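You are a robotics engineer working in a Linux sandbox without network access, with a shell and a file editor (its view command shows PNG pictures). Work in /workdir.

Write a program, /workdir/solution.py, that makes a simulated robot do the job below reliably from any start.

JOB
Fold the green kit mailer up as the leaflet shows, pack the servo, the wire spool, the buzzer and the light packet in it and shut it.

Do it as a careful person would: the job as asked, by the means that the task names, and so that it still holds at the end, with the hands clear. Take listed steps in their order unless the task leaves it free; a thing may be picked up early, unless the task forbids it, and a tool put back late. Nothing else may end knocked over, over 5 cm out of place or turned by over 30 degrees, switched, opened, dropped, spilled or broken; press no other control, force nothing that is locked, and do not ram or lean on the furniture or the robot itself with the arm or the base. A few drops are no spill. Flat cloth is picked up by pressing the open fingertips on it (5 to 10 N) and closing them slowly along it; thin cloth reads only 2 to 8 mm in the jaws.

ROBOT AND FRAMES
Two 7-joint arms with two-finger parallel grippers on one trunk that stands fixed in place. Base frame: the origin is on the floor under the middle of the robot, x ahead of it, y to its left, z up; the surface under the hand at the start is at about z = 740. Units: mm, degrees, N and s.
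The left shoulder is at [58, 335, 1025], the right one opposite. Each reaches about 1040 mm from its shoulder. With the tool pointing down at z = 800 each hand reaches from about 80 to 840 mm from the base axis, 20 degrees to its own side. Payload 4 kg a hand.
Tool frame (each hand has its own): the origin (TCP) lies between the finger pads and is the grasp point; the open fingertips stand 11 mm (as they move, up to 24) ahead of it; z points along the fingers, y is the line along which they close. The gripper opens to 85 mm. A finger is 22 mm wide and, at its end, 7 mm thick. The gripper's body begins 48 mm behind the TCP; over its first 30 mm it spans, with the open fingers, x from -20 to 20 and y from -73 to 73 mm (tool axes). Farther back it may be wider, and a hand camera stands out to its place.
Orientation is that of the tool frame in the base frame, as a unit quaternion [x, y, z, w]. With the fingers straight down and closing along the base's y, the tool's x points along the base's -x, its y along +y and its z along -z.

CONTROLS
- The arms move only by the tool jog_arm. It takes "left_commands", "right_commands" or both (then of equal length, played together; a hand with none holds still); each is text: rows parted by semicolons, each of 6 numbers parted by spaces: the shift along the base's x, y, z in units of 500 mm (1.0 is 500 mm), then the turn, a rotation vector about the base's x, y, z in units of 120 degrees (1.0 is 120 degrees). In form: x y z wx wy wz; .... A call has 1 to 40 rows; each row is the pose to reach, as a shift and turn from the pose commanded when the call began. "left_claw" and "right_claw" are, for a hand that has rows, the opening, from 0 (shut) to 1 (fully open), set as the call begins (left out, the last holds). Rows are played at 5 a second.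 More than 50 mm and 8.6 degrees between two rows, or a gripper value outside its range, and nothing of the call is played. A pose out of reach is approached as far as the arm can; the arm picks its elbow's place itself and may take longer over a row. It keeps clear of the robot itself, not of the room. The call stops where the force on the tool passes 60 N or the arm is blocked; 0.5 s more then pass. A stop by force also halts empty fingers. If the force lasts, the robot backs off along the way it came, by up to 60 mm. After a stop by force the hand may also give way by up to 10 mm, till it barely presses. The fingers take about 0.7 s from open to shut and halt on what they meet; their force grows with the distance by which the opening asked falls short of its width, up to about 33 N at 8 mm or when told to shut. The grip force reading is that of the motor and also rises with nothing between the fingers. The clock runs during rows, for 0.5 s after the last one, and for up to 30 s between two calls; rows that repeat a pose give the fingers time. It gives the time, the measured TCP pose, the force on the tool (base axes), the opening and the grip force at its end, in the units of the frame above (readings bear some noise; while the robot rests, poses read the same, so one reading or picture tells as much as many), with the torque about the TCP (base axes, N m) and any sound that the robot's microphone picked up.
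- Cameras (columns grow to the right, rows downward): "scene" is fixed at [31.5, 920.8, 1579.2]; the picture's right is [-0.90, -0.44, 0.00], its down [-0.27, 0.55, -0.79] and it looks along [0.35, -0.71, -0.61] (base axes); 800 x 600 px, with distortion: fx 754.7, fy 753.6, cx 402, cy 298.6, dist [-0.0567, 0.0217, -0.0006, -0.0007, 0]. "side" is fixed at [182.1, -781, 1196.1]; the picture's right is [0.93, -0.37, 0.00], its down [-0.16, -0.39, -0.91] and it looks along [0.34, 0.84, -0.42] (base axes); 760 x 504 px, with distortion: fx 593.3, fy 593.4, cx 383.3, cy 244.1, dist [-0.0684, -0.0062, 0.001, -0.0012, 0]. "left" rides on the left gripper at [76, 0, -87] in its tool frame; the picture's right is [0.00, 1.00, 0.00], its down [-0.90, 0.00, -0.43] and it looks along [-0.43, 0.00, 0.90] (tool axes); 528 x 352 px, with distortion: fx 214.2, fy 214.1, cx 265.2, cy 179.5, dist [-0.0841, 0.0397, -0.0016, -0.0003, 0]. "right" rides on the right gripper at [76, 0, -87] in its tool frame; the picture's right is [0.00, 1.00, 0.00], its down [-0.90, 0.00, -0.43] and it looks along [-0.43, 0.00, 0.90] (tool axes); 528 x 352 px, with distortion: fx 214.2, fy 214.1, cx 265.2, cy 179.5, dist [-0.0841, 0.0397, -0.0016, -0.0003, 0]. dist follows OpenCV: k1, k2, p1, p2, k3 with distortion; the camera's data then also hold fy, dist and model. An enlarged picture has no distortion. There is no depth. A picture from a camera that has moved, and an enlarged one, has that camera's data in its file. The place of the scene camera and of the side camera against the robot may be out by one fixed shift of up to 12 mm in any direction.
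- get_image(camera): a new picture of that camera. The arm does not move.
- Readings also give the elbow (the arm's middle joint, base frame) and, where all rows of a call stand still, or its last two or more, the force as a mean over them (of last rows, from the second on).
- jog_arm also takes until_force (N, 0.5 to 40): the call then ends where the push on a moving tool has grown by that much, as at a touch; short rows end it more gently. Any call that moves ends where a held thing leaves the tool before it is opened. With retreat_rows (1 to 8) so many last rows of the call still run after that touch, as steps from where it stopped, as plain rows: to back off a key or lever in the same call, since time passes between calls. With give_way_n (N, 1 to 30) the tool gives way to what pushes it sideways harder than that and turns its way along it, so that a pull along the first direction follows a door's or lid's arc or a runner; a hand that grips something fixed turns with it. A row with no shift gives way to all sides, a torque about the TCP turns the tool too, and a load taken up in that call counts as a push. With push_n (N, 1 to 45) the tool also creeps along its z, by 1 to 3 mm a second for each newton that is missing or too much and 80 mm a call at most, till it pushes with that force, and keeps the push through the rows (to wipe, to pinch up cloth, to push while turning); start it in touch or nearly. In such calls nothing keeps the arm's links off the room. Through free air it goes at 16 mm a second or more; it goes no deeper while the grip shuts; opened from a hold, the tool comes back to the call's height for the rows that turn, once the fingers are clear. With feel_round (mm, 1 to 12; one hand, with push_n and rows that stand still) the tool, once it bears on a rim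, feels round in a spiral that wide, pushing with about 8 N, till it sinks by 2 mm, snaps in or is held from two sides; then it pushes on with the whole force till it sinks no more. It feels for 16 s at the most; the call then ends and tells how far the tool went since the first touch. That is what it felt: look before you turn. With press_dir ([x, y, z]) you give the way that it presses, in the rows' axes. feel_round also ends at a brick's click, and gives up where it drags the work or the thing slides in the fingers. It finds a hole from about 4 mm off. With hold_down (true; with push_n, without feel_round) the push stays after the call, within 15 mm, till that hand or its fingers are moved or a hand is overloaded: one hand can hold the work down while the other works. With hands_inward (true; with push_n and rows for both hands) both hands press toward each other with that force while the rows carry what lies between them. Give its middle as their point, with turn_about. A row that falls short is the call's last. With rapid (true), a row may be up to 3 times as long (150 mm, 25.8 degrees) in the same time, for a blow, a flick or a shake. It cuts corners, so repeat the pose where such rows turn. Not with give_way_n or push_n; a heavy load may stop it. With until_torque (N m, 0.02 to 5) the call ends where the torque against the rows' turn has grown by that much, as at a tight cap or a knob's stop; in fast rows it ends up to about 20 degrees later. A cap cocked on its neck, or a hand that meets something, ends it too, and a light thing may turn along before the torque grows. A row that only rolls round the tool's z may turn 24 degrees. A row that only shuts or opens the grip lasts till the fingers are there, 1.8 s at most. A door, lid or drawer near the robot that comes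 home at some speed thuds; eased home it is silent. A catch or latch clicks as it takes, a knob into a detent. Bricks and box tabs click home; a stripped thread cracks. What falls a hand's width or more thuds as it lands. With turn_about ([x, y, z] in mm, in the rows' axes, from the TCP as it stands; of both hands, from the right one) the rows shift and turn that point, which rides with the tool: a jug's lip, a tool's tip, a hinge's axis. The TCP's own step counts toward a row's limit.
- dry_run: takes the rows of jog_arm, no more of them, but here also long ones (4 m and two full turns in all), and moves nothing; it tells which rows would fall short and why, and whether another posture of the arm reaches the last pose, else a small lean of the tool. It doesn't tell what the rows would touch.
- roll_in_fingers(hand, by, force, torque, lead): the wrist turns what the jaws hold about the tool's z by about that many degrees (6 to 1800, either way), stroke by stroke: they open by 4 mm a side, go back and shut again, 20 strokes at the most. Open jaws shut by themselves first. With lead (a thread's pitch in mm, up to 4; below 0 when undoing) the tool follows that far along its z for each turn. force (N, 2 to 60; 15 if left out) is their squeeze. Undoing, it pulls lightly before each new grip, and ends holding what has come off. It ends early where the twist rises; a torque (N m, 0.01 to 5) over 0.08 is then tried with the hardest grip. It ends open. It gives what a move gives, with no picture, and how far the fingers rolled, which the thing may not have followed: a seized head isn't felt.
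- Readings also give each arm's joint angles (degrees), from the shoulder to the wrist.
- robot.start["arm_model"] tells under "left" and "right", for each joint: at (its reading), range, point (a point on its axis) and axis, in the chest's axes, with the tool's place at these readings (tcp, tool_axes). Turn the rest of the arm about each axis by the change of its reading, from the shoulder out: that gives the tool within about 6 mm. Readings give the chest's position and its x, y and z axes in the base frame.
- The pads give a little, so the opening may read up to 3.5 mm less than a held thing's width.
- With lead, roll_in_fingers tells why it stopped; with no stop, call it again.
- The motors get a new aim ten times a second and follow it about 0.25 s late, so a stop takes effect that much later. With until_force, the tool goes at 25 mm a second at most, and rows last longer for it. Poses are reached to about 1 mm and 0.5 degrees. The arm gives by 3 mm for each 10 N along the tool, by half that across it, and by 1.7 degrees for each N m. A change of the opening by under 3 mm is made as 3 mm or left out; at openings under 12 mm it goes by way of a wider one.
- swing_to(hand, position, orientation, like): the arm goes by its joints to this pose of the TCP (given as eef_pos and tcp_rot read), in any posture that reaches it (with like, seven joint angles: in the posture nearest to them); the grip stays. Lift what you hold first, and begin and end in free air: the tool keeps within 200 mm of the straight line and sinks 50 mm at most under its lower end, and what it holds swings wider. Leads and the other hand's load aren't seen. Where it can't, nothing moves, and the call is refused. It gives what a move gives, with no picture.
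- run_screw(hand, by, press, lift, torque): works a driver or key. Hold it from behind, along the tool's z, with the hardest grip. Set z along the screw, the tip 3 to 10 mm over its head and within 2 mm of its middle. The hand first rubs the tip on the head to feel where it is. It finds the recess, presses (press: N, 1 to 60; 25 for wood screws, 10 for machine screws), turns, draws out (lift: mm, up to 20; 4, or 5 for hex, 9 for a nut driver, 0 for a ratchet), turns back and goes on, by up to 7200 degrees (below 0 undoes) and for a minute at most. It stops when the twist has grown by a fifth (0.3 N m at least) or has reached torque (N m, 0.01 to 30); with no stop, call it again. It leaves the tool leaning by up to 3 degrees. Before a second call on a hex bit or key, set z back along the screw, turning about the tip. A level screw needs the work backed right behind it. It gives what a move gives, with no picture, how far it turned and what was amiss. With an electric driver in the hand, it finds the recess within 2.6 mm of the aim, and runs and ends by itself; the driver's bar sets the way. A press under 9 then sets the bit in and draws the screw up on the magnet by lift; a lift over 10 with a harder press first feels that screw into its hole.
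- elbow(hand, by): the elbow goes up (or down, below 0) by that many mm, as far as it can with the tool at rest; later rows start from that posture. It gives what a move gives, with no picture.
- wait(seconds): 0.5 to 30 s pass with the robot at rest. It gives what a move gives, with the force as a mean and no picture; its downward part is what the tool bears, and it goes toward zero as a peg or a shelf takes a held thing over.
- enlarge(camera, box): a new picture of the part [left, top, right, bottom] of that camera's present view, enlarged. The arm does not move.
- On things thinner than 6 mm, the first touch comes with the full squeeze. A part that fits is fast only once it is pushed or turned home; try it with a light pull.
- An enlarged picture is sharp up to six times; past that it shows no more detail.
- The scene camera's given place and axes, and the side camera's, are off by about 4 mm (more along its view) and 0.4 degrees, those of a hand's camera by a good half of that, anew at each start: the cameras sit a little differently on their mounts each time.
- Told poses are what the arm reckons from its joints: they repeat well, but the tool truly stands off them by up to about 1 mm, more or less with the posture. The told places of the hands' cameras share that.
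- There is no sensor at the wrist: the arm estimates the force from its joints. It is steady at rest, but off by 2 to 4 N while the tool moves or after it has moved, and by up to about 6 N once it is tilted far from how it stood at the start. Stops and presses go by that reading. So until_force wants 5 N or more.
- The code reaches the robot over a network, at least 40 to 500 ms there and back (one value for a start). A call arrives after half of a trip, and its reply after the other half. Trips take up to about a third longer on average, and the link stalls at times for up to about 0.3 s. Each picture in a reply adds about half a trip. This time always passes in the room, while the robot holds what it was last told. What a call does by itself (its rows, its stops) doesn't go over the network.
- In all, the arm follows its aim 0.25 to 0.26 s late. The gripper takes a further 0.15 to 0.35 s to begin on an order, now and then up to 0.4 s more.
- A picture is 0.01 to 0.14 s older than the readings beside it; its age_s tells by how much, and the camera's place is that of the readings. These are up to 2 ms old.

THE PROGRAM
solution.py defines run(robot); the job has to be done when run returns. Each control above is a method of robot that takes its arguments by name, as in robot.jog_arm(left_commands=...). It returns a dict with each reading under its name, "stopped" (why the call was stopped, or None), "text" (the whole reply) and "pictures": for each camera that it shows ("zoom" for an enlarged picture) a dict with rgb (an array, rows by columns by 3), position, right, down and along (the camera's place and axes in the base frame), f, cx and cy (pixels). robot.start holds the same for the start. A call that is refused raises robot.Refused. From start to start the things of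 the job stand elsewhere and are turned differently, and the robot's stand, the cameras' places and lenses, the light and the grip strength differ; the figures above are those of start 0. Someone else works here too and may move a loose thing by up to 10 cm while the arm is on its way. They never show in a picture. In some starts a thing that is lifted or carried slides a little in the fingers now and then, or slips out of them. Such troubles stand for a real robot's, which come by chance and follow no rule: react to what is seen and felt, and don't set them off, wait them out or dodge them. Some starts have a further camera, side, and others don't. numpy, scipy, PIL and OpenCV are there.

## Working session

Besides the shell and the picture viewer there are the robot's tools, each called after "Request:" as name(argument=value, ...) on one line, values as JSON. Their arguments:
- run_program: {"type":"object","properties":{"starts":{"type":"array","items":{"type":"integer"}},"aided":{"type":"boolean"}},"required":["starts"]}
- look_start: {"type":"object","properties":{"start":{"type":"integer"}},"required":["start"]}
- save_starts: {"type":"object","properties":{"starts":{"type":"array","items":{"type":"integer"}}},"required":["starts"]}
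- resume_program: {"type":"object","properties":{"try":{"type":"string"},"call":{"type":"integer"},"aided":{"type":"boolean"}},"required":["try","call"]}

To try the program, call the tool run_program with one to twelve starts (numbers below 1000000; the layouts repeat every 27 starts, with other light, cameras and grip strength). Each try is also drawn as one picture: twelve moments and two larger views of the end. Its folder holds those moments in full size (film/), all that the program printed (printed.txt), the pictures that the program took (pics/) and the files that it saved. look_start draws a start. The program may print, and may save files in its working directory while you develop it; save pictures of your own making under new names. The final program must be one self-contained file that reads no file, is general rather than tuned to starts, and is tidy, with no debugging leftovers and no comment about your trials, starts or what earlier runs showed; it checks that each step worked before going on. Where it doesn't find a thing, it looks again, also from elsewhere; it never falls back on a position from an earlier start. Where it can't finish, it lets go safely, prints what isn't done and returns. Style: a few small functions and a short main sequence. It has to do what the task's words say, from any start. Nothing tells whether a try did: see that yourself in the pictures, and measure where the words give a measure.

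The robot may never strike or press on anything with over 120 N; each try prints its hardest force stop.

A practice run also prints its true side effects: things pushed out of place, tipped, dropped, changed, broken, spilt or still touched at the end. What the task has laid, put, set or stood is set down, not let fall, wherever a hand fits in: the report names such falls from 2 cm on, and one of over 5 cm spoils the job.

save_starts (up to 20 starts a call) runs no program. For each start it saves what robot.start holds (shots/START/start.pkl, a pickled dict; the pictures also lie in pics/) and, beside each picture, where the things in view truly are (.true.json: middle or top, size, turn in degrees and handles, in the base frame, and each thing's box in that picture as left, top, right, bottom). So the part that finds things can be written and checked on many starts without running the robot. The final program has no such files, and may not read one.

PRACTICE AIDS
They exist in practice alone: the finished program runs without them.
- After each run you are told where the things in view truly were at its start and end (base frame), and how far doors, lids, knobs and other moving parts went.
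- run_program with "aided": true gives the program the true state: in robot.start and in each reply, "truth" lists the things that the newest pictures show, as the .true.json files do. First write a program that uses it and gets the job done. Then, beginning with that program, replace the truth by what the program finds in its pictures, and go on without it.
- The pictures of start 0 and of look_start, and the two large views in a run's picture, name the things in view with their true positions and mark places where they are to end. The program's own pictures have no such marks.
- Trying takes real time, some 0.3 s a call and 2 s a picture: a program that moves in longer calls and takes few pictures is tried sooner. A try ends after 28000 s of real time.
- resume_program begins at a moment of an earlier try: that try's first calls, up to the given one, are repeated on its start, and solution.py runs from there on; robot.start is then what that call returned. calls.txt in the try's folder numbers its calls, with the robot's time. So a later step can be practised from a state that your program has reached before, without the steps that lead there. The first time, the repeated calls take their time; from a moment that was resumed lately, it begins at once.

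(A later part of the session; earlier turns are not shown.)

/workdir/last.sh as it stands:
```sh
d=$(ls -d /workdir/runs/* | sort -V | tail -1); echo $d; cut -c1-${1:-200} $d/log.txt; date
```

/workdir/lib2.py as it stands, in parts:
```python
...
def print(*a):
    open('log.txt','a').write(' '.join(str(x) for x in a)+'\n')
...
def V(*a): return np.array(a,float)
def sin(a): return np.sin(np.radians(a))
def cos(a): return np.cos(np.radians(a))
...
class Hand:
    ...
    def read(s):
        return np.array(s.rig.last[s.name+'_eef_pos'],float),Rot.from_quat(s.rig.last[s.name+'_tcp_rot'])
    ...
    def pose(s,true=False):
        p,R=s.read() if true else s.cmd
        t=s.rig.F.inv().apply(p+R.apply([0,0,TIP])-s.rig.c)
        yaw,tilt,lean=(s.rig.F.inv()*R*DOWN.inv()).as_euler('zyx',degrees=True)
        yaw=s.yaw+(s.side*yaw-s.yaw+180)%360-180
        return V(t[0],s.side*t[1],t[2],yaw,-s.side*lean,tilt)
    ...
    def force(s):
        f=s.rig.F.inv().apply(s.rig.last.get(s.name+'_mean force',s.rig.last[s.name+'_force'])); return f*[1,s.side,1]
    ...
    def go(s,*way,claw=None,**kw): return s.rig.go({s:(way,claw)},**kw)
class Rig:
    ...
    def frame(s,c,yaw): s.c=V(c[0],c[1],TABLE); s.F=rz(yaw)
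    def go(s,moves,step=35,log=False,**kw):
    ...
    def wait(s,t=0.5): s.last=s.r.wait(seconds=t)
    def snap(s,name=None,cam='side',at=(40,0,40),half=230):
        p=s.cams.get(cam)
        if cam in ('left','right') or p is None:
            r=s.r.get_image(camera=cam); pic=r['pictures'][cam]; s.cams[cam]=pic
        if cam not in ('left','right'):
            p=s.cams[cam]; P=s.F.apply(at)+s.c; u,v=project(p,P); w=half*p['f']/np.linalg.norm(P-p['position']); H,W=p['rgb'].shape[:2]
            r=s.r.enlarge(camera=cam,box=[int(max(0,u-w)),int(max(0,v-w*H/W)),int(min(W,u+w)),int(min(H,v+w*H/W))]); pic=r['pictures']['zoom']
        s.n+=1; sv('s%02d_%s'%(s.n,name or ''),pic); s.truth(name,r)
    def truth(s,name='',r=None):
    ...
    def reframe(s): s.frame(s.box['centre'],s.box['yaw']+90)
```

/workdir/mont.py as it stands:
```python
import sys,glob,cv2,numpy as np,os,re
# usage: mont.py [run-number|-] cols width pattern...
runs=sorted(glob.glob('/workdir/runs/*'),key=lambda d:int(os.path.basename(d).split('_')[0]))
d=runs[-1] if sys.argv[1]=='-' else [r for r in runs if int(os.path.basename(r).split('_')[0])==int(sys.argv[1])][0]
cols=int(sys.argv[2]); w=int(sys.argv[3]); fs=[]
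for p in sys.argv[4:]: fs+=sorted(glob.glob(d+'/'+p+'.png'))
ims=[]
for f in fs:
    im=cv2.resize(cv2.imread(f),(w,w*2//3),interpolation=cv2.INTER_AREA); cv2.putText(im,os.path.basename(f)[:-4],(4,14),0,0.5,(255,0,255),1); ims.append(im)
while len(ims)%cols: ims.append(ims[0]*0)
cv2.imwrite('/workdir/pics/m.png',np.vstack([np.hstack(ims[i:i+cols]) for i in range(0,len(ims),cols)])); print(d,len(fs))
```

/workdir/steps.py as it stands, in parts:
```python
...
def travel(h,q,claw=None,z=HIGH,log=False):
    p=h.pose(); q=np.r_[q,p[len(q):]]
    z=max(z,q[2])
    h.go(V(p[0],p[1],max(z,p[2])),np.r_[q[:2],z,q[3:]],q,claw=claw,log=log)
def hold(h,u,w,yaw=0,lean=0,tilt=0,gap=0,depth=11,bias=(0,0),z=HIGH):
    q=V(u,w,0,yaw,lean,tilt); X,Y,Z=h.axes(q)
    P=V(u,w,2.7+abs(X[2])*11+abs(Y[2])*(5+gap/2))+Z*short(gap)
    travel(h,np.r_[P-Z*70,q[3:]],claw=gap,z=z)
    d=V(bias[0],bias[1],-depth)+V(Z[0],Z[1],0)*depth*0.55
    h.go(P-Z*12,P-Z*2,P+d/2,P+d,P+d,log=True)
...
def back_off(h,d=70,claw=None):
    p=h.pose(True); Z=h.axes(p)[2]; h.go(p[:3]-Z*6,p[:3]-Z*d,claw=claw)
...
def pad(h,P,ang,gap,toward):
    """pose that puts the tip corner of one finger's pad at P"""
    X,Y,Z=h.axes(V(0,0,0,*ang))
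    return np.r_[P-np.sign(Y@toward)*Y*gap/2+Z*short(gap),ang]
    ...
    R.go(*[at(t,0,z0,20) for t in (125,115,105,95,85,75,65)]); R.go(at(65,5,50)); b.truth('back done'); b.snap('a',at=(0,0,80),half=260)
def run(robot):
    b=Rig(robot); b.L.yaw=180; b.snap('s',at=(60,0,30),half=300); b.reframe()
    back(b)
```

```bash
cd /workdir && ./last.sh && python3 mont.py - 2 500 's0[2-9]*'
```

```text
/workdir/runs/029_start24
   T s box [321.0, 2.0, 742.0] yaw 1.0 tilt 0; FW 81.7
85 l -5.3 -15.6 -8.6 -0 -0 -12 F[-5  6 25] g86 j[ 47  42 -21 116  57  30  66]
   T  box [321.0, 2.0, 741.0] yaw 1.0 tilt 0; FW 81.6
93 r 178.5 101.7 -11.4 110 1 2 F[-1 -2  3] g85 j[ 15  50 -18  93  18  42  29]
95 r 172.2 98.7 -10.3 110 1 2 F[ 7  1 -1] g85 j[ 16  49 -18  94  18  41  28]
   T preload box [321.0, 2.0, 741.0] yaw 1.0 tilt 0; FW 81.6
[ 4.81818748  1.1421011   1.3976594   0.39668118  0.09356253 -0.19651798]
98 r 128.5 101.1 96.0 106 1 2 F[6 0 1] g85 j[ 14  35 -24  98  15  51  31]
   T 35 box [321.0, 2.0, 741.0] yaw 1.0 tilt 0; RLW 6.0; FW 81.6; BW 32.9; L 14.6
100 r 175.2 102.2 19.2 109 1 3 F[-2 -1  0] g85 j[ 14  47 -20  93  17  46  31]
   T rest box [321.0, 2.0, 741.0] yaw 1.0 tilt 0; FW 81.6; BW 10.3
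102 r 171.1 99.5 -5.7 109 1 2 F[8 1 0] g86 j[ 16  48 -19  95  18  41  29]
   T pre2 box [321.0, 2.0, 741.0] yaw 1.0 tilt 0; FW 81.6; BW 4.9
[ 5.95040202  1.08323288  1.59011916  0.27784257  0.1742392  -0.53372387]
104 r 120.3 103.0 84.3 105 1 2 F[4 0 0] g85 j[ 14  36 -24 100  16  48  32]
   T 40 box [321.0, 2.0, 741.0] yaw 0.0 tilt 0; RLW 5.5; FW 81.6; BW 37.7; L 13.9
106 r 47.0 109.1 120.7 94 11 2 F[ 1 -3 -2] g85 j[ -2  26 -37 116   7  40  51]
   T 70 box [321.0, 2.0, 741.0] yaw 0.0 tilt 0; RLW 5.1; FW 81.6; BW 70.3; L 10.2
   T a box [321.0, 2.0, 741.0] yaw 0.0 tilt 0; RLW 5.1; FW 81.6; BW 70.6; L 10.0
108 r 146.2 103.5 59.9 106 1 3 F[-2 -1 -1] g85 j[ 14  40 -22  96  16  48  33]
   T rest box [321.0, 2.0, 741.0] yaw 0.0 tilt 0; RLW 1.5; FW 81.6; BW 31.9; L 1.1
   T a box [321.0, 2.0, 741.0] yaw 0.0 tilt 0; RLW 1.5; FW 81.6; BW 32.0; L 1.1
123 l 0.1 201.8 -1.6 270 8 0 F[-2  1 25] g61 j[ 13  33  -6 139 -34   7 -74]
   T  box [317.0, 4.0, 742.0] yaw 0.0 tilt 0; RLW 1.4; BW 29.3
126 r -9.5 109.8 117.4 90 15 2 F[ 1 -2  1] g85 j[ -8  21 -44 128   1  30  56]
   T 96 box [314.0, 4.0, 742.0] yaw -1.0 tilt 0; RLW 3.1; L 7.4
128 r -58.0 99.0 49.6 90 15 2 F[ 1 -3  1] g85 j[ 10  27 -32 139   7  10  46]
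   T 135 box [314.0, 4.0, 742.0] yaw -1.0 tilt 0; RLW 10.3
   T a box [314.0, 4.0, 742.0] yaw -1.0 tilt 0; RLW 10.3
   T back done box [314.0, 4.0, 742.0] yaw -1.0 tilt 0; RLW 1.5; LBE -1.4; L 1.3; RBE -1.4
   T a box [314.0, 4.0, 742.0] yaw -1.0 tilt 0; RLW 1.5; LBE -1.4; L 1.3; RBE -1.4
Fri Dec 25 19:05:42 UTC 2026
/workdir/runs/029_start24 4
```

View /workdir/pics/m.png

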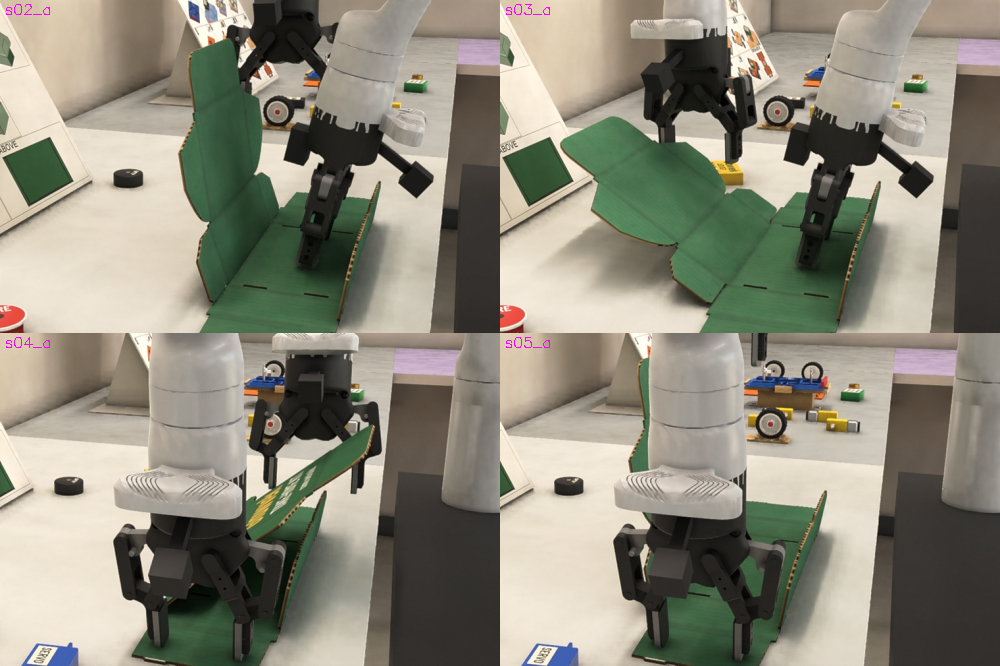

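```bash
cd /workdir && tail -3 runs/029_start24/calls.txt | cut -c1-150 && cp steps.py steps_b.py && python3 - <<'E'
s=open('steps.py').read()
i=s.index('def run(robot):')
s=s[:i]+'''def drag(b,x,y,yaw,w=190):
    hs=(b.L,b.R)
    b.go({h:([np.r_[h.pose()[:2],180],V(-5,w,180,0,0,0),V(-5,w,15)],0) for h in hs})
    b.go({h:([V(-5,w,4),V(-5,w,-2),V(-5,w,-2)],0) for h in hs},log=True)
    b.frame((x,y),yaw)
    b.go({h:([V(-5,w,-2,0),V(-5,w,-2,0)],0) for h in hs},step=12,log=True)
    b.go({h:([V(-5,w,10),V(-5,w,150)],0) for h in hs})
    b.truth('dragged'); b.reframe()
def grab(h):
    hold(h,-8,50,yaw=270,lean=12,gap=0,depth=7,z=110); h.rig.truth('held'); h.rig.reframe()
def release(h):
    back_off(h,110); h.go(V(-10,230,150))
def ear(h,end,lean):
    z=28
    def at(a,out=0):
        e=V(-end*sin(a),cos(a),0); n=V(end*cos(a),sin(a),0)
        return np.r_[V(end*(58+0.14*z),95,z)+e*34+n*(1.4+out+abs(n[0])*11+abs(n[1])*7.5*cos(lean)),0,lean,0]
    if lean: travel(h,at(0,8)+[0,60,40,0,0,0],claw=0,z=130); h.go(at(0,8))
    else: travel(h,at(0,8),claw=0,z=130)
    h.go(*[at(a) for a in range(0,141,10)],at(140),log=True); h.rig.truth('135'); h.rig.snap('e',at=(0,0,40),half=200)
    h.rig.wait(20)
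    h.go(*[at(a) for a in range(130,59,-10)]); back_off(h,100); h.rig.truth('ear')
def side_up(h):
    b=h.rig; tilt=-8
    def at(th,out=0,z=0,deep=0,f=None):
        ps=th+(np.interp(th,(0,20),(0,18)) if f is None else f)
        v=98.5+66.5*cos(th)+63.5*cos(ps); zz=66.5*sin(th)+63.5*sin(ps)
        pre=np.interp(th,(25,55),(3,0)) if deep else 4
        lean=np.interp(th,(10,60),(6,20)) if deep else 2.5
        return pad(h,V(0,v+out-pre,zz-deep+z),(0,lean,np.interp(th,(30,70),(0,tilt))),85,V(0,1,0))
    travel(h,at(0,11,30),claw=85,z=130)
    h.go(*[at(0,11,z) for z in (12,4,-2,-2)],log=True)
    z0=h.pose(True)[2]-at(0)[2]-0.3
    h.go(at(0,9,z0),at(0,0,z0),at(0,0,z0),step=4,log=True); b.truth('preload'); print(h.pose(True)-h.pose())
    h.go(*[at(t,0,z0) for t in np.linspace(0,30,13)[1:]],log=True); b.truth('30')
    h.go(*[at(t,0,z0,0,f) for t,f in ((25,14),(20,10),(15,6),(10,2))],at(10,5,z0,0,2),at(10,12,z0,0,2),log=True); b.truth('rest')
    h.go(at(9,12,z0,15,2),at(9,5,z0,15,2),at(9,0,z0,15,2),at(9,0,z0,15,2),log=True); b.truth('pre2'); print(h.pose(True)-h.pose())
    h.go(*[at(t,0,z0,15,min(18,2+(t-9)*0.9)) for t in range(12,41,4)],log=True); b.truth('40')
    h.go(*[at(t,0,z0,15) for t in range(47,93,7)],log=True); b.truth('90'); b.snap('w',at=(0,60*h.side,60),half=200)
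    h.go(*[at(t,0,z0,15,f) for t,f in ((80,15),(70,12),(60,9),(50,6),(42,4))],at(42,10,z0,15,4),at(42,40,50,15,4),log=True); b.truth('rest')
def run(robot):
    b=Rig(robot); b.L.yaw=270; b.R.yaw=97; b.snap('s',at=(0,0,30),half=300); b.reframe()
    back_off(b.L,100); drag(b,400,0,0)
    L,R=b.L,b.R
    grab(L); ear(R,-1,0); ear(R,1,55); release(L); R.go(V(-10,230,150))
    grab(R); ear(L,-1,0); ear(L,1,55); side_up(L); b.snap('w',at=(0,60,60),half=200)
'''
open('steps.py','w').write(s)
E
cat lib2.py steps.py > solution.py
```

```text
49 156.2 s jog_arm
50 157.6 s jog_arm
51 157.9 s enlarge
```

Request:
resume_program(try="029_start24", call=51, aided=true)

```text
start 24: the program ran to its end; ended at 360 s after 53 calls; force stops 0; side effects: kit mailer is still touched; picture: runs/030_start24/film.png
truly, at the start (base frame, mm): green kit mailer middle [317.0, 10.0, 741.0], turned -89.0 degrees; servo middle [415.0, 286.0, 749.0], turned 97.0 degrees; green kit mailer inside top [321.0, 11.0, 743.0], turned -89.0 degrees; wire spool middle [531.0, 265.0, 750.0], turned -140.0 degrees; buzzer middle [606.0, -196.0, 748.0], turned 93.0 degrees; light packet middle [487.0, -267.0, 749.0], turned 116.0 degrees; green kit mailer right lid wing middle [493.0, -97.0, 741.0], turned to 0.0 degrees (shut 90.0, open 0.0); green kit mailer left lid wing middle [490.0, 123.0, 741.0], turned to 0.0 degrees (shut 90.0, open 0.0); green kit mailer right back ear middle [405.0, -108.0, 741.0], turned to 0.0 degrees (shut 90.0, open 0.0); green kit mailer left back ear middle [402.0, 132.0, 741.0], turned to 0.0 degrees (shut 90.0, open 0.0); green kit mailer right inner wall middle [319.0, -189.0, 741.0], turned to 0.0 degrees (shut 90.0, open 0.0); green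 kit mailer right wall top middle [319.0, -154.0, 741.0], turned to 0.0 degrees (shut 90.0, open 0.0); green kit mailer left inner wall middle [314.0, 210.0, 741.0], turned to 0.0 degrees (shut 90.0, open 0.0); green kit mailer right outer wall middle [318.0, -120.0, 741.0], turned to -0.0 degrees (shut 90.0, open 0.0); green kit mailer left wall top middle [314.0, 175.0, 741.0], turned to 0.0 degrees (shut 90.0, open 0.0); green kit mailer lid middle [491.0, 13.0, 741.0], turned to -0.0 degrees (shut 90.0, open 0.0)
truly, at the end (base frame, mm): green kit mailer middle [398.0, 2.0, 741.0], turned -90.0 degrees; servo middle [415.0, 286.0, 749.0], turned 97.0 degrees; green kit mailer inside top [402.0, 2.0, 743.0], turned -90.0 degrees; wire spool middle [531.0, 265.0, 750.0], turned -140.0 degrees; buzzer middle [606.0, -196.0, 748.0], turned 93.0 degrees; light packet middle [487.0, -267.0, 749.0], turned 116.0 degrees; green kit mailer right front ear middle [346.0, -94.0, 780.0], turned to 87.7 degrees (shut 90.0, open 0.0); green kit mailer front wall middle [325.0, 2.0, 768.0], turned to 57.6 degrees (shut 90.0, open 0.0); green kit mailer right outer wall middle [397.0, -128.0, 742.0], turned to 0.1 degrees (shut 90.0, open 0.0); green kit mailer right back ear middle [442.0, -105.0, 777.0], turned to 62.8 degrees (shut 90.0, open 0.0); green kit mailer back wall middle [464.0, 1.0, 772.0], turned to 72.0 degrees (shut 90.0, open 0.0); green kit mailer right wall top middle [397.0, -163.0, 742.0], turned to -0.0 degrees (shut 90.0, open 0.0); green kit mailer right inner wall middle [396.0, -198.0, 742.0], turned to 0.1 degrees (shut 90.0, open 0.0); green kit mailer left inner wall middle [400.0, 201.0, 742.0], turned to -0.4 degrees (shut 90.0, open 0.0);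 green kit mailer left front ear middle [326.0, 122.0, 767.0], turned to -0.8 degrees (shut 90.0, open 0.0); green kit mailer left wall top middle [399.0, 166.0, 742.0], turned to -0.7 degrees (shut 90.0, open 0.0)
truly, parts that move: green kit mailer right lid wing turns from 90 (shut) to 0 (open) degrees: 0 at the start, 0 to 10.3 on the way, 1.3 at the end; green kit mailer left lid wing turns from 90 (shut) to 0 (open) degrees: 0 at the start, 0 to 0 on the way, -0 at the end; green kit mailer right back ear turns from 90 (shut) to 0 (open) degrees: 0 at the start, -1.4 to 107.2 on the way, 62.8 at the end; green kit mailer left back ear turns from 90 (shut) to 0 (open) degrees: 0 at the start, -1.4 to 105 on the way, 61.7 at the end; green kit mailer right inner wall turns from 90 (shut) to 0 (open) degrees: 0 at the start, 0 to 0.5 on the way, 0.1 at the end; green kit mailer right wall top turns from 90 (shut) to 0 (open) degrees: 0 at the start, -0.5 to 0.7 on the way, -0 at the end; green kit mailer left inner wall turns from 90 (shut) to 0 (open) degrees: 0 at the start, -0.4 to 0.4 on the way, -0.4 at the end; green kit mailer right outer wall turns from 90 (shut) to 0 (open) degrees: -0 at the start, -0 to 0.1 on the way, 0.1 at the end
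```

```bash
cd /workdir && ./last.sh 170 && python3 mont.py - 3 440 's0[2-9]*'
```

```text
/workdir/runs/030_start24
   T s box [314.0, 4.0, 742.0] yaw -1.0 tilt 0; RLW 1.5; LBE -1.4; L 1.3; RBE -1.4
160 l 0.5 208.4 59.0 272 8 -0 F[-1  0 -1] g50 j[ 20  20   6 138 -27  22 -80] stopped in row 4 (left hand): the held thing left the tool; the commanded pose is now the mea
172 l -4.9 189.4 2.4 0 0 -0 F[ 0  0 10] g0 j[ 26  32  -3 136   7  12 146] r -4.3 189.4 2.4 -0 -0 -0 F[-1 -2 15] g0 j[  9  36 -29 136  54  20  94]
174 l -6.1 190.2 2.5 -0 -0 0 F[-3  0 11] g0 j[ 20  36  -4 122   6  22 152] r -6.7 188.9 2.2 -0 -0 0 F[-9 -2 12] g0 j[ -3  42 -36 121  48  32 111]
   T dragged box [383.0, 1.0, 741.0] yaw 0.0 tilt 0; RLW 1.4; LBE -1.4; RBE -1.4
187 l -8.4 50.0 4.3 270 12 -0 F[-4  2 15] g0 j[ 57  41  33 121 -65  35 -64]
   T held box [383.0, 1.0, 741.0] yaw 0.0 tilt 0; FW 81.1; BW 73.8; LBE -1.4; RLW 1.4
193 r -27.9 77.6 28.4 0 -0 0 F[ 1  0 -1] g0 j[ 13  41 -40 115  42  39  99]
   T 135 box [390.0, 5.0, 741.0] yaw 3.0 tilt 0; RFE 149.0; FW 73.0; BW 73.2; LBE -1.4; RBE -1.3
   T e box [390.0, 5.0, 741.0] yaw 3.0 tilt 0; RFE 148.7; FW 72.7; BW 73.2; LBE -1.4; RBE -1.3
   T ear box [390.0, 4.0, 741.0] yaw 3.0 tilt 0; FW 70.8; BW 73.1; LBE -1.3; RFE 88.1; RLW 1.4
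226 r 30.9 76.5 27.9 -0 55 -0 F[-2 -2  0] g0 j[-44  82 -64 122  50  14 143]
   T 135 box [391.0, 9.0, 741.0] yaw 6.0 tilt 0; RBE 106.8; RFE 88.0; FW 70.8; BW 72.8; LBE -1.3
   T e box [391.0, 9.0, 741.0] yaw 6.0 tilt 0; RBE 106.7; RFE 88.0; FW 70.8; BW 72.8; LBE -1.3
   T ear box [391.0, 8.0, 741.0] yaw 6.0 tilt 0; FW 70.8; BW 72.8; LBE -1.3
268 r -6.9 49.9 4.6 270 12 -0 F[-4  2 18] g0 j[ 34  37   0 119 -30  19 -95]
   T held box [391.0, 8.0, 741.0] yaw 6.0 tilt 0; RFE 87.9; FW 70.8; RBE 63.0; BW 72.8; RLW 1.3
280 l -28.8 78.2 28.0 0 0 0 F[ 0 -1  0] g0 j[ 41  33   1 118  -2  29 136]
   T 135 box [394.0, 7.0, 741.0] yaw 4.0 tilt 0; RFE 87.9; LFE -1.5; FW 57.2; RBE 63.0; BW 72.6; LBE -1.3
   T e box [394.0, 7.0, 741.0] yaw 4.0 tilt 0; RFE 87.9; LFE -1.5; FW 57.2; RBE 63.0; BW 72.6; LBE -1.3
   T ear box [394.0, 8.0, 741.0] yaw 4.0 tilt 0; RFE 87.9; FW 57.2; RBE 62.9; BW 72.6; LFE -1.5; RLW 1.3
314 l 30.2 77.1 28.2 -0 55 0 F[-2  0  1] g0 j[-44  76 -58 127  44   2 146]
   T 135 box [398.0, 1.0, 741.0] yaw 0.0 tilt 0; LBE 104.4; RFE 87.7; FW 57.6; RBE 62.8; LFE -1.4; BW 72.1
   T e box [398.0, 1.0, 741.0] yaw 0.0 tilt 0; LBE 104.5; RFE 87.7; FW 57.6; RBE 62.8; LFE -1.4; BW 72.0
   T ear box [398.0, 1.0, 741.0] yaw -1.0 tilt 0; RFE 87.7; FW 57.6; RBE 62.8; BW 72.0; LBE 61.7
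344 l -0.1 193.0 -11.8 -0 2 -0 F[0 1 3] g85 j[ -8  44 -40 128  61  28  93]
346 l -0.0 184.0 -11.6 -0 2 -0 F[0 5 1] g85 j[ -6  44 -40 127  61  29  92]
   T preload box [398.0, 1.0, 741.0] yaw -1.0 tilt 0; RFE 87.7; FW 57.6; RBE 62.8; LFE -1.4; BW 72.0; LBE 61.7
[-0.03098976  2.47944648  0.49822294 -0.03686893 -0.42703185 -0.12032949]
349 l -0.2 151.5 69.0 -0 3 -0 F[-1 -1  0] g85 j[-12  38 -55 121  44  43 103]
   T 30 box [398.0, 1.0, 741.0] yaw 0.0 tilt 0; RFE 87.7; FW 57.6; RBE 62.8; BW 72.0; LBE 61.7
351 l 0.0 190.7 12.3 -0 3 0 F[0 1 0] g85 j[-11  42 -45 127  56  32  98]
   T rest box [398.0, 1.0, 741.0] yaw 0.0 tilt 0; RFE 87.7; FW 57.6; RBE 62.8; BW 72.0
352 l -0.2 179.6 -1.8 0 6 -0 F[0 1 1] g85 j[-11  43 -42 128  60  26  95]
   T pre2 box [398.0, 1.0, 741.0] yaw 0.0 tilt 0; RFE 87.7; FW 57.6; RBE 62.8; BW 72.0; LBE 61.7
[-0.20922951 -0.31481004  0.14140966  0.07790306 -0.13573435 -0.15611022]
355 l -0.1 137.1 79.0 -0 14 -2 F[-1 -1  0] g85 j[-24  37 -61 127  46  30 106]
   T 40 box [398.0, 2.0, 741.0] yaw 0.0 tilt 0; RFE 87.7; FW 57.6; RBE 62.8; BW 72.0; LBE 61.7
357 l 1.4 36.3 113.8 -0 20 -8 F[ 0 -1  0] g85 j[ -7  31 -55 123  48  24  92]
   T 90 box [398.0, 2.0, 741.0] yaw 0.0 tilt 0; RFE 87.7; FW 57.6; RBE 62.8; BW 72.0; LBE 61.7
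   T w box [398.0, 2.0, 741.0] yaw 0.0 tilt 0; RFE 87.7; FW 57.6; RBE 62.8; BW 72.0; LBE 61.7
360 l -0.0 186.5 123.7 -0 15 -2 F[-1  0  0] g85 j[-43  35 -75 127  37  38 119]
   T rest box [398.0, 2.0, 741.0] yaw 0.0 tilt 0; RFE 87.7; FW 57.6; RBE 62.8; BW 72.0
   T w box [398.0, 2.0, 741.0] yaw 0.0 tilt 0; RFE 87.7; FW 57.6; RBE 62.8; BW 72.0
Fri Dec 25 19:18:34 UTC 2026
/workdir/runs/030_start24 6
```

View /workdir/pics/m.png

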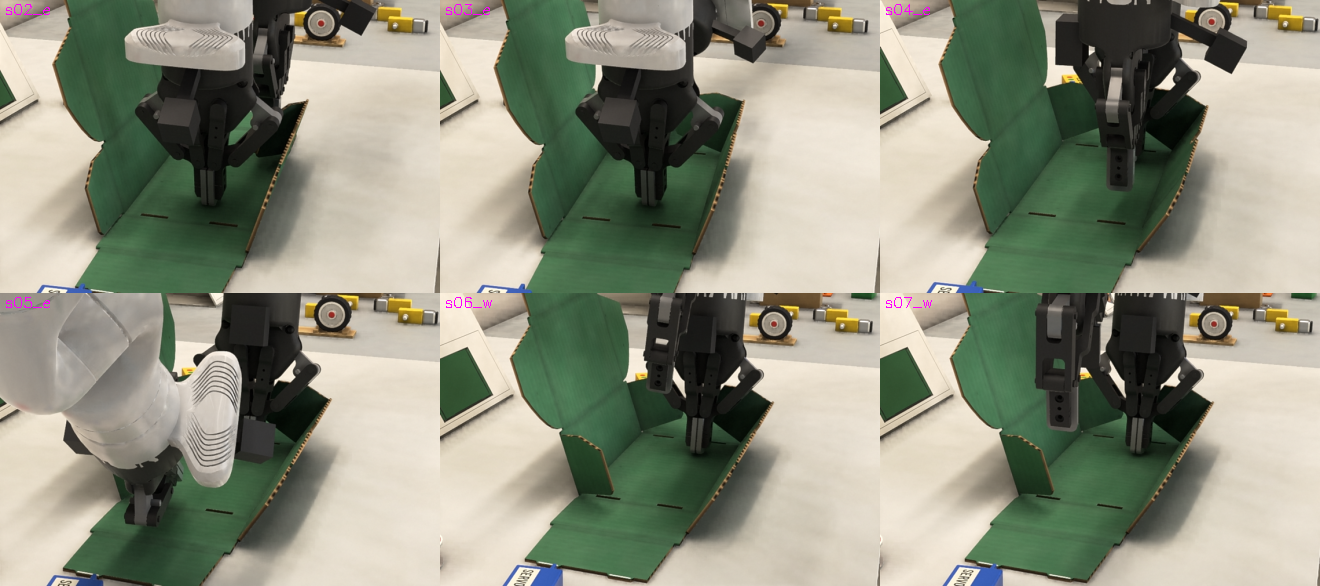

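```bash
cd /workdir && python3 - <<'E'
s=open('steps.py').read()
i=s.index('def drag(b,'); j=s.index('def side_up(h):')
s=s[:i]+'''PARK=V(-20,260,150)
def park(h,ang=(),claw=None):
    p=h.pose(); h.go(V(p[0],PARK[1],max(p[2],60)),PARK,np.r_[PARK,ang],claw=claw)
def drag(b,x,y,yaw,w=195):
    hs=(b.L,b.R)
    b.go({h:([V(-5,w,60,0,0,0),V(-5,w,15)],0) for h in hs})
    b.go({h:([V(-5,w,4),V(-5,w,-3),V(-5,w,-3)],0) for h in hs},log=True)
    b.frame((x,y),yaw)
    b.go({h:([V(-5,w,-3,0),V(-5,w,-3,0)],0) for h in hs},step=10,log=True)
    b.go({h:([V(-5,w,10),V(-5,w,60),PARK],0) for h in hs})
    b.truth('dragged'); b.reframe()
def grab(h):
    park(h,(270,12,-8),0)
    hold(h,-2,50,yaw=270,lean=12,tilt=-8,gap=0,depth=14,z=100); h.rig.truth('held'); h.rig.reframe()
def release(h):
    back_off(h,105); park(h)
def ear(h,end):
    z=10; lean=45
    def at(a,out=0):
        e=V(-end*sin(a),cos(a),0); n=V(end*cos(a),sin(a),0)
        return np.r_[V(end*58.5,95,z)+e*np.interp(a,(0,90),(40,35))+n*(1.4+out+abs(n[0])*11+abs(n[1])*7.5*cos(lean)),0,lean,0]
    if h.pose()[4]<40: park(h,(0,lean,0),0)
    h.go(V(h.pose()[0],200,60),at(0,10)+[0,65,50,0,0,0],at(0,10)+[0,30,5,0,0,0],at(0,10))
    h.go(*[at(a) for a in range(0,141,10)],at(140),log=True); h.rig.truth('135'); h.rig.snap('e',at=(0,0,40),half=200)
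    h.rig.wait(20)
    h.go(*[at(a) for a in range(130,59,-10)]); back_off(h,90); h.rig.truth('ear')
'''+s[j:]
i=s.index('def run(robot):')
s=s[:i]+'''def run(robot):
    b=Rig(robot); b.L.yaw=270; b.R.yaw=97; b.snap('s',at=(0,0,30),half=300); b.reframe()
    L,R=b.L,b.R
    back_off(L,100); park(L,(0,0,0),0); park(R,(0,0,0)); drag(b,445,0,0)
    grab(L); ear(R,-1); ear(R,1); release(L)
    grab(R); ear(L,-1); ear(L,1); park(L,(0,0,0)); b.reframe(); side_up(L); b.snap('w',at=(0,60,60),half=200)
'''
open('steps.py','w').write(s)
E
cat lib2.py steps.py > solution.py
```

```text
(no output)
```

Request:
resume_program(try="029_start24", call=51, aided=true)

```text
start 24: the program ran to its end; ended at 382 s after 58 calls; force stops 0; side effects: kit mailer is still touched; picture: runs/031_start24/film.png
truly, at the start (base frame, mm): green kit mailer middle [317.0, 10.0, 741.0], turned -89.0 degrees; servo middle [415.0, 286.0, 749.0], turned 97.0 degrees; green kit mailer inside top [321.0, 11.0, 743.0], turned -89.0 degrees; wire spool middle [531.0, 265.0, 750.0], turned -140.0 degrees; buzzer middle [606.0, -196.0, 748.0], turned 93.0 degrees; light packet middle [487.0, -267.0, 749.0], turned 116.0 degrees; green kit mailer right lid wing middle [493.0, -97.0, 741.0], turned to 0.0 degrees (shut 90.0, open 0.0); green kit mailer left lid wing middle [490.0, 123.0, 741.0], turned to 0.0 degrees (shut 90.0, open 0.0); green kit mailer right back ear middle [405.0, -108.0, 741.0], turned to 0.0 degrees (shut 90.0, open 0.0); green kit mailer left back ear middle [402.0, 132.0, 741.0], turned to 0.0 degrees (shut 90.0, open 0.0); green kit mailer right inner wall middle [319.0, -189.0, 741.0], turned to 0.0 degrees (shut 90.0, open 0.0); green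 kit mailer right wall top middle [319.0, -154.0, 741.0], turned to 0.0 degrees (shut 90.0, open 0.0); green kit mailer left inner wall middle [314.0, 210.0, 741.0], turned to 0.0 degrees (shut 90.0, open 0.0); green kit mailer right outer wall middle [318.0, -120.0, 741.0], turned to -0.0 degrees (shut 90.0, open 0.0); green kit mailer left wall top middle [314.0, 175.0, 741.0], turned to 0.0 degrees (shut 90.0, open 0.0); green kit mailer lid middle [491.0, 13.0, 741.0], turned to -0.0 degrees (shut 90.0, open 0.0)
truly, at the end (base frame, mm): green kit mailer middle [424.0, 3.0, 741.0], turned -90.0 degrees; servo middle [415.0, 286.0, 749.0], turned 97.0 degrees; green kit mailer inside top [428.0, 3.0, 743.0], turned -90.0 degrees; wire spool middle [531.0, 265.0, 750.0], turned -140.0 degrees; buzzer middle [606.0, -196.0, 748.0], turned 93.0 degrees; light packet middle [487.0, -267.0, 749.0], turned 116.0 degrees; green kit mailer right front ear middle [385.0, -94.0, 776.0], turned to 83.1 degrees (shut 90.0, open 0.0); green kit mailer right back ear middle [465.0, -96.0, 778.0], turned to 80.2 degrees (shut 90.0, open 0.0); green kit mailer front wall middle [361.0, 4.0, 772.0], turned to 78.1 degrees (shut 90.0, open 0.0); green kit mailer right outer wall middle [423.0, -127.0, 742.0], turned to 0.1 degrees (shut 90.0, open 0.0); green kit mailer back wall middle [489.0, 3.0, 772.0], turned to 73.0 degrees (shut 90.0, open 0.0); green kit mailer right wall top middle [423.0, -161.0, 742.0], turned to -0.2 degrees (shut 90.0, open 0.0); green kit mailer left lid wing middle [515.0, 113.0, 855.0], turned to -0.0 degrees (shut 90.0, open 0.0); green kit mailer lid middle [514.0, 3.0, 854.0], turned to 0.4 degrees (shut 90.0, open 0.0); green kit mailer right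 lid wing middle [514.0, -107.0, 855.0], turned to 1.2 degrees (shut 90.0, open 0.0); green kit mailer left inner wall middle [424.0, 203.0, 743.0], turned to 0.2 degrees (shut 90.0, open 0.0)
truly, parts that move: green kit mailer right lid wing turns from 90 (shut) to 0 (open) degrees: 0 at the start, 0 to 1.5 on the way, 1.2 at the end; green kit mailer left lid wing turns from 90 (shut) to 0 (open) degrees: 0 at the start, 0 to 0 on the way, -0 at the end; green kit mailer right back ear turns from 90 (shut) to 0 (open) degrees: 0 at the start, -1.4 to 135.4 on the way, 80.2 at the end; green kit mailer left back ear turns from 90 (shut) to 0 (open) degrees: 0 at the start, -1.4 to 135.3 on the way, 80.6 at the end; green kit mailer right inner wall turns from 90 (shut) to 0 (open) degrees: 0 at the start, 0 to 0.7 on the way, 0.2 at the end; green kit mailer right wall top turns from 90 (shut) to 0 (open) degrees: 0 at the start, -0.7 to 0.6 on the way, -0.2 at the end; green kit mailer left inner wall turns from 90 (shut) to 0 (open) degrees: 0 at the start, 0 to 0.4 on the way, 0.2 at the end; green kit mailer right outer wall turns from 90 (shut) to 0 (open) degrees: -0 at the start, -0 to 0.1 on the way, 0.1 at the end
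```

```bash
cd /workdir && ./last.sh 150 && python3 mont.py - 3 440 's0[2-9]*'
```

```text
/workdir/runs/031_start24
   T s box [314.0, 4.0, 742.0] yaw -1.0 tilt 0; RLW 1.5; LBE -1.4; L 1.3; RBE -1.4
160 l 0.1 208.6 58.7 272 8 -0 F[ 0  0 -2] g50 j[ 20  20   6 138 -27  22 -80] stopped in row 4 (left hand): the held thing left the tool; the commanded
178 l -4.9 194.8 2.2 0 0 -0 F[-2  1 14] g0 j[ 25  32  -3 137   7  12 146] r -4.7 194.9 2.4 -0 -0 -0 F[-1 -1 16] g0 j[ 14  34 -21 136  45  16 104]
182 l -5.6 194.2 2.3 -0 0 0 F[-4 -1 10] g0 j[ 16  38  -5 114   7  27 154] r -6.7 193.0 2.5 -0 -0 0 F[-8 -2 14] g0 j[ -1  43 -30 114  38  34 125]
   T dragged box [419.0, 1.0, 742.0] yaw 0.0 tilt 0; RLW 1.4; LBE -1.4; RBE -1.4
197 l -2.4 49.8 4.2 270 12 -8 F[-8  6 30] g0 j[ 43  38  12 121 -56  15 -71]
   T held box [419.0, 1.0, 741.0] yaw 0.0 tilt 0; FW 81.1; BW 73.5; LBE -1.4; RLW 1.4
208 r -26.0 76.6 9.9 -0 45 -0 F[ 1 -3 -2] g0 j[-33  67 -53 127  48   4 135]
   T 135 box [420.0, 1.0, 741.0] yaw 0.0 tilt 0; RFE 139.1; FW 78.5; BW 73.4; RBE -1.3; LBE -1.4
   T e box [420.0, 1.0, 741.0] yaw 0.0 tilt 0; RFE 139.1; FW 78.5; BW 73.4; RBE -1.3; LBE -1.4
   T ear box [420.0, 0.0, 741.0] yaw 0.0 tilt 0; FW 77.6; BW 73.4; LBE -1.3; RFE 83.3
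240 r 26.1 77.5 10.3 -0 45 0 F[-1  1 -1] g0 j[-35  72 -60 117  46  16 139]
   T 135 box [421.0, 0.0, 741.0] yaw 0.0 tilt 0; RBE 135.2; RFE 83.3; FW 77.6; BW 72.7; LBE -1.3; RLW 1.3
   T e box [421.0, 0.0, 741.0] yaw 0.0 tilt 0; RBE 135.1; RFE 83.3; FW 77.6; BW 72.6; LBE -1.3; RLW 1.3
   T ear box [421.0, 0.0, 741.0] yaw 0.0 tilt 0; FW 77.6; BW 72.6; LBE -1.3; RLW 1.3; RBE 80.3
284 r -0.9 49.3 4.1 270 11 -8 F[-7  4 29] g0 j[  30   38   -6  119   -7   10 -118]
   T held box [421.0, 1.0, 741.0] yaw 0.0 tilt 0; RFE 83.2; RBE 80.3; FW 77.6; BW 72.5; RLW 1.3
301 l -25.6 76.6 10.6 0 45 -0 F[ 0 -1  1] g0 j[-34  67 -54 126  47   4 137]
   T 135 box [422.0, 2.0, 741.0] yaw -1.0 tilt 0; LFE 140.5; RFE 83.2; RBE 80.3; FW 78.9; BW 72.5; LBE -1.3
   T e box [422.0, 2.0, 741.0] yaw -1.0 tilt 0; LFE 140.3; RFE 83.2; RBE 80.3; FW 78.9; BW 72.5; LBE -1.3
   T ear box [423.0, 3.0, 741.0] yaw 0.0 tilt 0; RFE 83.2; RBE 80.2; FW 78.1; BW 72.5; LFE 84.2
333 l 25.9 77.1 10.0 -0 45 -0 F[-2  0  2] g0 j[-36  72 -60 117  45  16 141]
   T 135 box [423.0, 3.0, 741.0] yaw 0.0 tilt 0; LBE 134.7; RFE 83.2; LFE 84.2; RBE 80.2; FW 78.1; BW 74.3
   T e box [423.0, 3.0, 741.0] yaw 0.0 tilt 0; LBE 135.1; RFE 83.2; LFE 84.2; RBE 80.2; FW 78.1; BW 73.9
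   T ear box [423.0, 3.0, 741.0] yaw 0.0 tilt 0; RFE 83.2; RBE 80.2; FW 78.1; BW 73.0; LBE 80.6
366 l 0.6 192.5 -11.8 -0 2 -0 F[-1  0  6] g86 j[-14  51 -48 118  60  39 106]
368 l 0.7 185.7 -11.9 0 2 -0 F[0 7 4] g86 j[-12  51 -48 117  60  40 105]
   T preload box [424.0, 3.0, 741.0] yaw 0.0 tilt 0; RFE 83.1; RBE 80.2; FW 78.1; BW 73.0; LFE 84.2; LBE 80.6
[ 0.7007678   4.25879878  0.19491515  0.11456219 -0.66669332 -0.00183299]
371 l 0.2 151.4 68.4 0 3 0 F[-1  0  0] g85 j[-14  44 -58 112  47  50 111]
   T 30 box [424.0, 3.0, 741.0] yaw 0.0 tilt 0; RFE 83.1; RBE 80.2; FW 78.1; LFE 84.2; LBE 80.6; BW 73.0
373 l 0.0 190.8 12.4 0 3 0 F[ 0 -1  0] g85 j[-16  48 -51 117  56  42 109]
   T rest box [424.0, 3.0, 741.0] yaw 0.0 tilt 0; RFE 83.1; RBE 80.2; FW 78.1; BW 73.0; LFE 84.2; LBE 80.6
374 l 0.5 180.5 -2.0 -0 6 0 F[ 0  0 -1] g85 j[-16  51 -50 118  58  38 109]
   T pre2 box [424.0, 3.0, 741.0] yaw 0.0 tilt 0; RFE 83.1; RBE 80.2; FW 78.1; BW 73.0; LFE 84.2; LBE 80.6
[ 0.50170766  0.56747727 -0.05914665 -0.10272719 -0.15526503  0.23465632]
377 l 1.0 137.6 78.4 -0 14 -2 F[-1  0  0] g85 j[-25  45 -64 117  47  39 115]
   T 40 box [424.0, 3.0, 741.0] yaw 0.0 tilt 0; RFE 83.1; RBE 80.2; FW 78.1; LFE 84.1; LBE 80.6; BW 73.0
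379 l 2.0 36.9 113.4 0 20 -8 F[-2 -1  1] g85 j[-12  39 -61 116  49  30 102]
   T 90 box [424.0, 3.0, 741.0] yaw 0.0 tilt 0; RFE 83.1; RBE 80.2; FW 78.1; BW 73.0; LFE 84.1; LBE 80.6
   T w box [424.0, 3.0, 741.0] yaw 0.0 tilt 0; RFE 83.1; RBE 80.2; FW 78.1; BW 73.0; LFE 84.1; LBE 80.6
382 l 1.0 187.0 124.1 -0 15 -3 F[-1 -2  0] g85 j[-39  43 -74 117  41  46 125]
   T rest box [424.0, 3.0, 741.0] yaw 0.0 tilt 0; RFE 83.1; RBE 80.2; FW 78.1; BW 73.0; RLW 1.2
   T w box [424.0, 3.0, 741.0] yaw 0.0 tilt 0; RFE 83.1; RBE 80.2; FW 78.1; BW 73.0; RLW 1.2
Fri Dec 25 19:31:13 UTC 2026
/workdir/runs/031_start24 6
```

View /workdir/pics/m.png

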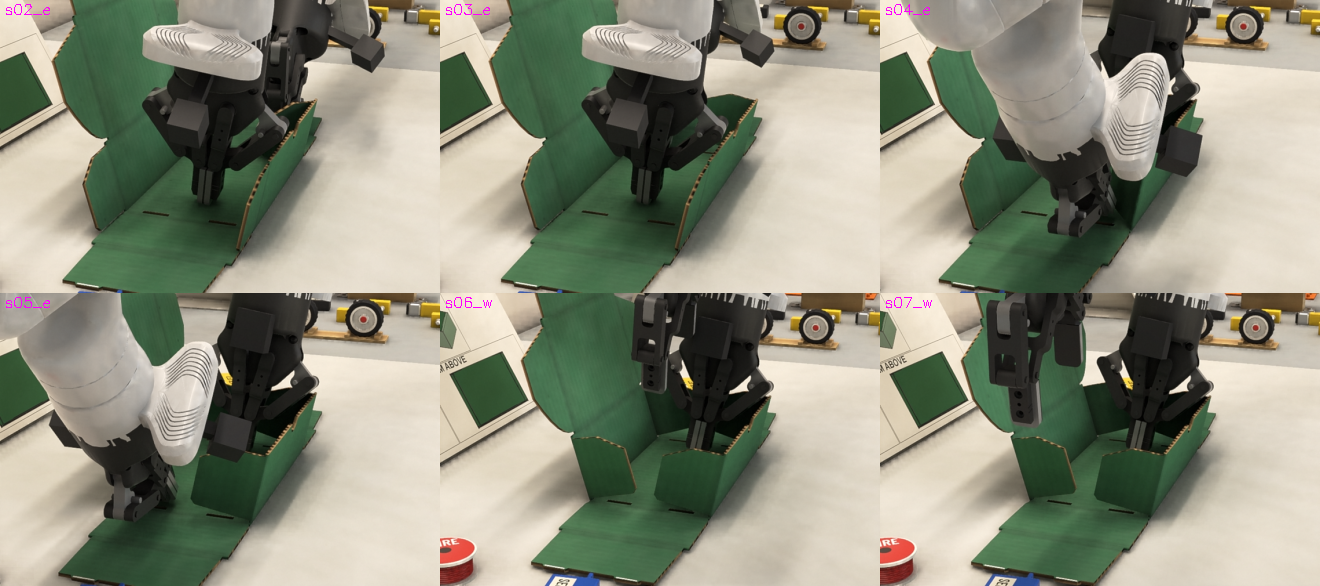

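```bash
cd /workdir && tail -16 runs/031_start24/calls.txt | cut -c1-50 | tr '\n' ';'; cp steps.py steps_b.py; cat > exp.py <<'E'
def run(robot):
    b=Rig(robot); b.L.yaw=0; b.R.yaw=270; b.snap('s',at=(0,100,30),half=200); b.reframe(); h=b.L
    def at(z,out): return pad(h,V(0,98.5+np.sqrt(130**2-max(z,0)**2)+out,z),(0,2.5,0),85,V(0,1,0))
    for pre in (4,7):
        travel(h,at(30,6),claw=85,z=60)
        h.go(*[at(z,6) for z in (12,4,-2,-2)],log=True)
        z0=h.pose(True)[2]-at(0,0)[2]-0.3; print(z0)
        h.go(at(z0,4),at(z0,-pre),at(z0,-pre),step=4,log=True)
        for z in (3,6,10,15,20,27,35,45,55):
            h.go(at(z0+z,-pre),step=3); print(z,np.round((h.pose(True)-h.pose())[:3],1),np.round(h.force(),1),[b.truth() if 0 else None][:0],[(t['name'][17:],t['now']) for t in b.last['truth'] if 'left' in t['name'] and 'wall' in t['name']])
            if z==3: b.snap('p',at=(0,228,5),half=50)
        h.go(at(50,30))
E
cat lib2.py steps.py exp.py > solution.py
```

```text
94 333.2 s enlarge;95 354.1 s wait;96 356.4 s jog_arm;97 358.0 s jog_arm;98 361.1 s jog_arm;99 364.5 s jog_arm;100 366.0 s jog_arm;101 367.8 s jog_arm;102 370.9 s jog_arm;103 372.9 s jog_arm;104 374.4 s jog_arm;105 376.7 s jog_arm;106 379.1 s jog_arm;107 379.3 s enlarge;108 381.8 s jog_arm;109 382.0 s enlarge;
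```

Request:
resume_program(try="031_start24", call=98, aided=true)

```text
start 24: the program ran to its end; ended at 399 s after 30 calls; force stops 0; side effects: kit mailer is still touched; picture: runs/032_start24/film.png
truly, at the start (base frame, mm): green kit mailer middle [317.0, 10.0, 741.0], turned -89.0 degrees; servo middle [415.0, 286.0, 749.0], turned 97.0 degrees; green kit mailer inside top [321.0, 11.0, 743.0], turned -89.0 degrees; wire spool middle [531.0, 265.0, 750.0], turned -140.0 degrees; buzzer middle [606.0, -196.0, 748.0], turned 93.0 degrees; light packet middle [487.0, -267.0, 749.0], turned 116.0 degrees; green kit mailer right lid wing middle [493.0, -97.0, 741.0], turned to 0.0 degrees (shut 90.0, open 0.0); green kit mailer left lid wing middle [490.0, 123.0, 741.0], turned to 0.0 degrees (shut 90.0, open 0.0); green kit mailer right back ear middle [405.0, -108.0, 741.0], turned to 0.0 degrees (shut 90.0, open 0.0); green kit mailer left back ear middle [402.0, 132.0, 741.0], turned to 0.0 degrees (shut 90.0, open 0.0); green kit mailer right inner wall middle [319.0, -189.0, 741.0], turned to 0.0 degrees (shut 90.0, open 0.0); green kit mailer right wall top middle [319.0, -154.0, 741.0], turned to 0.0 degrees (shut 90.0, open 0.0); green kit mailer left inner wall middle [314.0, 210.0, 741.0], turned to 0.0 degrees (shut 90.0, open 0.0); green kit mailer right outer wall middle [318.0, -120.0, 741.0], turned to -0.0 degrees (shut 90.0, open 0.0); green kit mailer left wall top middle [314.0, 175.0, 741.0], turned to 0.0 degrees (shut 90.0, open 0.0); green kit mailer lid middle [491.0, 13.0, 741.0], turned to -0.0 degrees (shut 90.0, open 0.0)
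truly, at the end (base frame, mm): green kit mailer middle [424.0, 3.0, 741.0], turned -90.0 degrees; servo middle [415.0, 286.0, 749.0], turned 97.0 degrees; green kit mailer inside top [428.0, 3.0, 743.0], turned -90.0 degrees; wire spool middle [531.0, 265.0, 750.0], turned -140.0 degrees; buzzer middle [606.0, -196.0, 748.0], turned 93.0 degrees; light packet middle [487.0, -267.0, 749.0], turned 116.0 degrees; green kit mailer right front ear middle [385.0, -95.0, 776.0], turned to 83.1 degrees (shut 90.0, open 0.0); green kit mailer left inner wall middle [424.0, 202.0, 742.0], turned to -1.6 degrees (shut 90.0, open 0.0); green kit mailer right back ear middle [465.0, -96.0, 778.0], turned to 80.2 degrees (shut 90.0, open 0.0); green kit mailer left wall top middle [424.0, 168.0, 742.0], turned to 2.2 degrees (shut 90.0, open 0.0); green kit mailer front wall middle [361.0, 3.0, 772.0], turned to 78.1 degrees (shut 90.0, open 0.0); green kit mailer right outer wall middle [424.0, -127.0, 742.0], turned to 0.1 degrees (shut 90.0, open 0.0); green kit mailer back wall middle [490.0, 3.0, 772.0], turned to 73.0 degrees (shut 90.0, open 0.0); green kit mailer left outer wall middle [424.0, 133.0, 742.0], turned to 0.0 degrees (shut 90.0, open 0.0); green kit mailer right wall top middle [424.0, -162.0, 742.0], turned to -0.2 degrees (shut 90.0, open 0.0); green kit mailer left front ear middle [386.0, 100.0, 776.0], turned to 84.1 degrees (shut 90.0, open 0.0)
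truly, parts that move: green kit mailer right lid wing turns from 90 (shut) to 0 (open) degrees: 0 at the start, 0 to 1.5 on the way, 1.2 at the end; green kit mailer left lid wing turns from 90 (shut) to 0 (open) degrees: 0 at the start, 0 to 0 on the way, -0 at the end; green kit mailer right back ear turns from 90 (shut) to 0 (open) degrees: 0 at the start, -1.4 to 135.4 on the way, 80.2 at the end; green kit mailer left back ear turns from 90 (shut) to 0 (open) degrees: 0 at the start, -1.4 to 135.3 on the way, 80.6 at the end; green kit mailer right inner wall turns from 90 (shut) to 0 (open) degrees: 0 at the start, 0 to 0.7 on the way, 0.2 at the end; green kit mailer right wall top turns from 90 (shut) to 0 (open) degrees: 0 at the start, -0.7 to 0.6 on the way, -0.2 at the end; green kit mailer left inner wall turns from 90 (shut) to 0 (open) degrees: 0 at the start, -1.6 to 14.8 on the way, -1.6 at the end; green kit mailer right outer wall turns from 90 (shut) to 0 (open) degrees: -0 at the start, -0 to 0.1 on the way, 0.1 at the end
```

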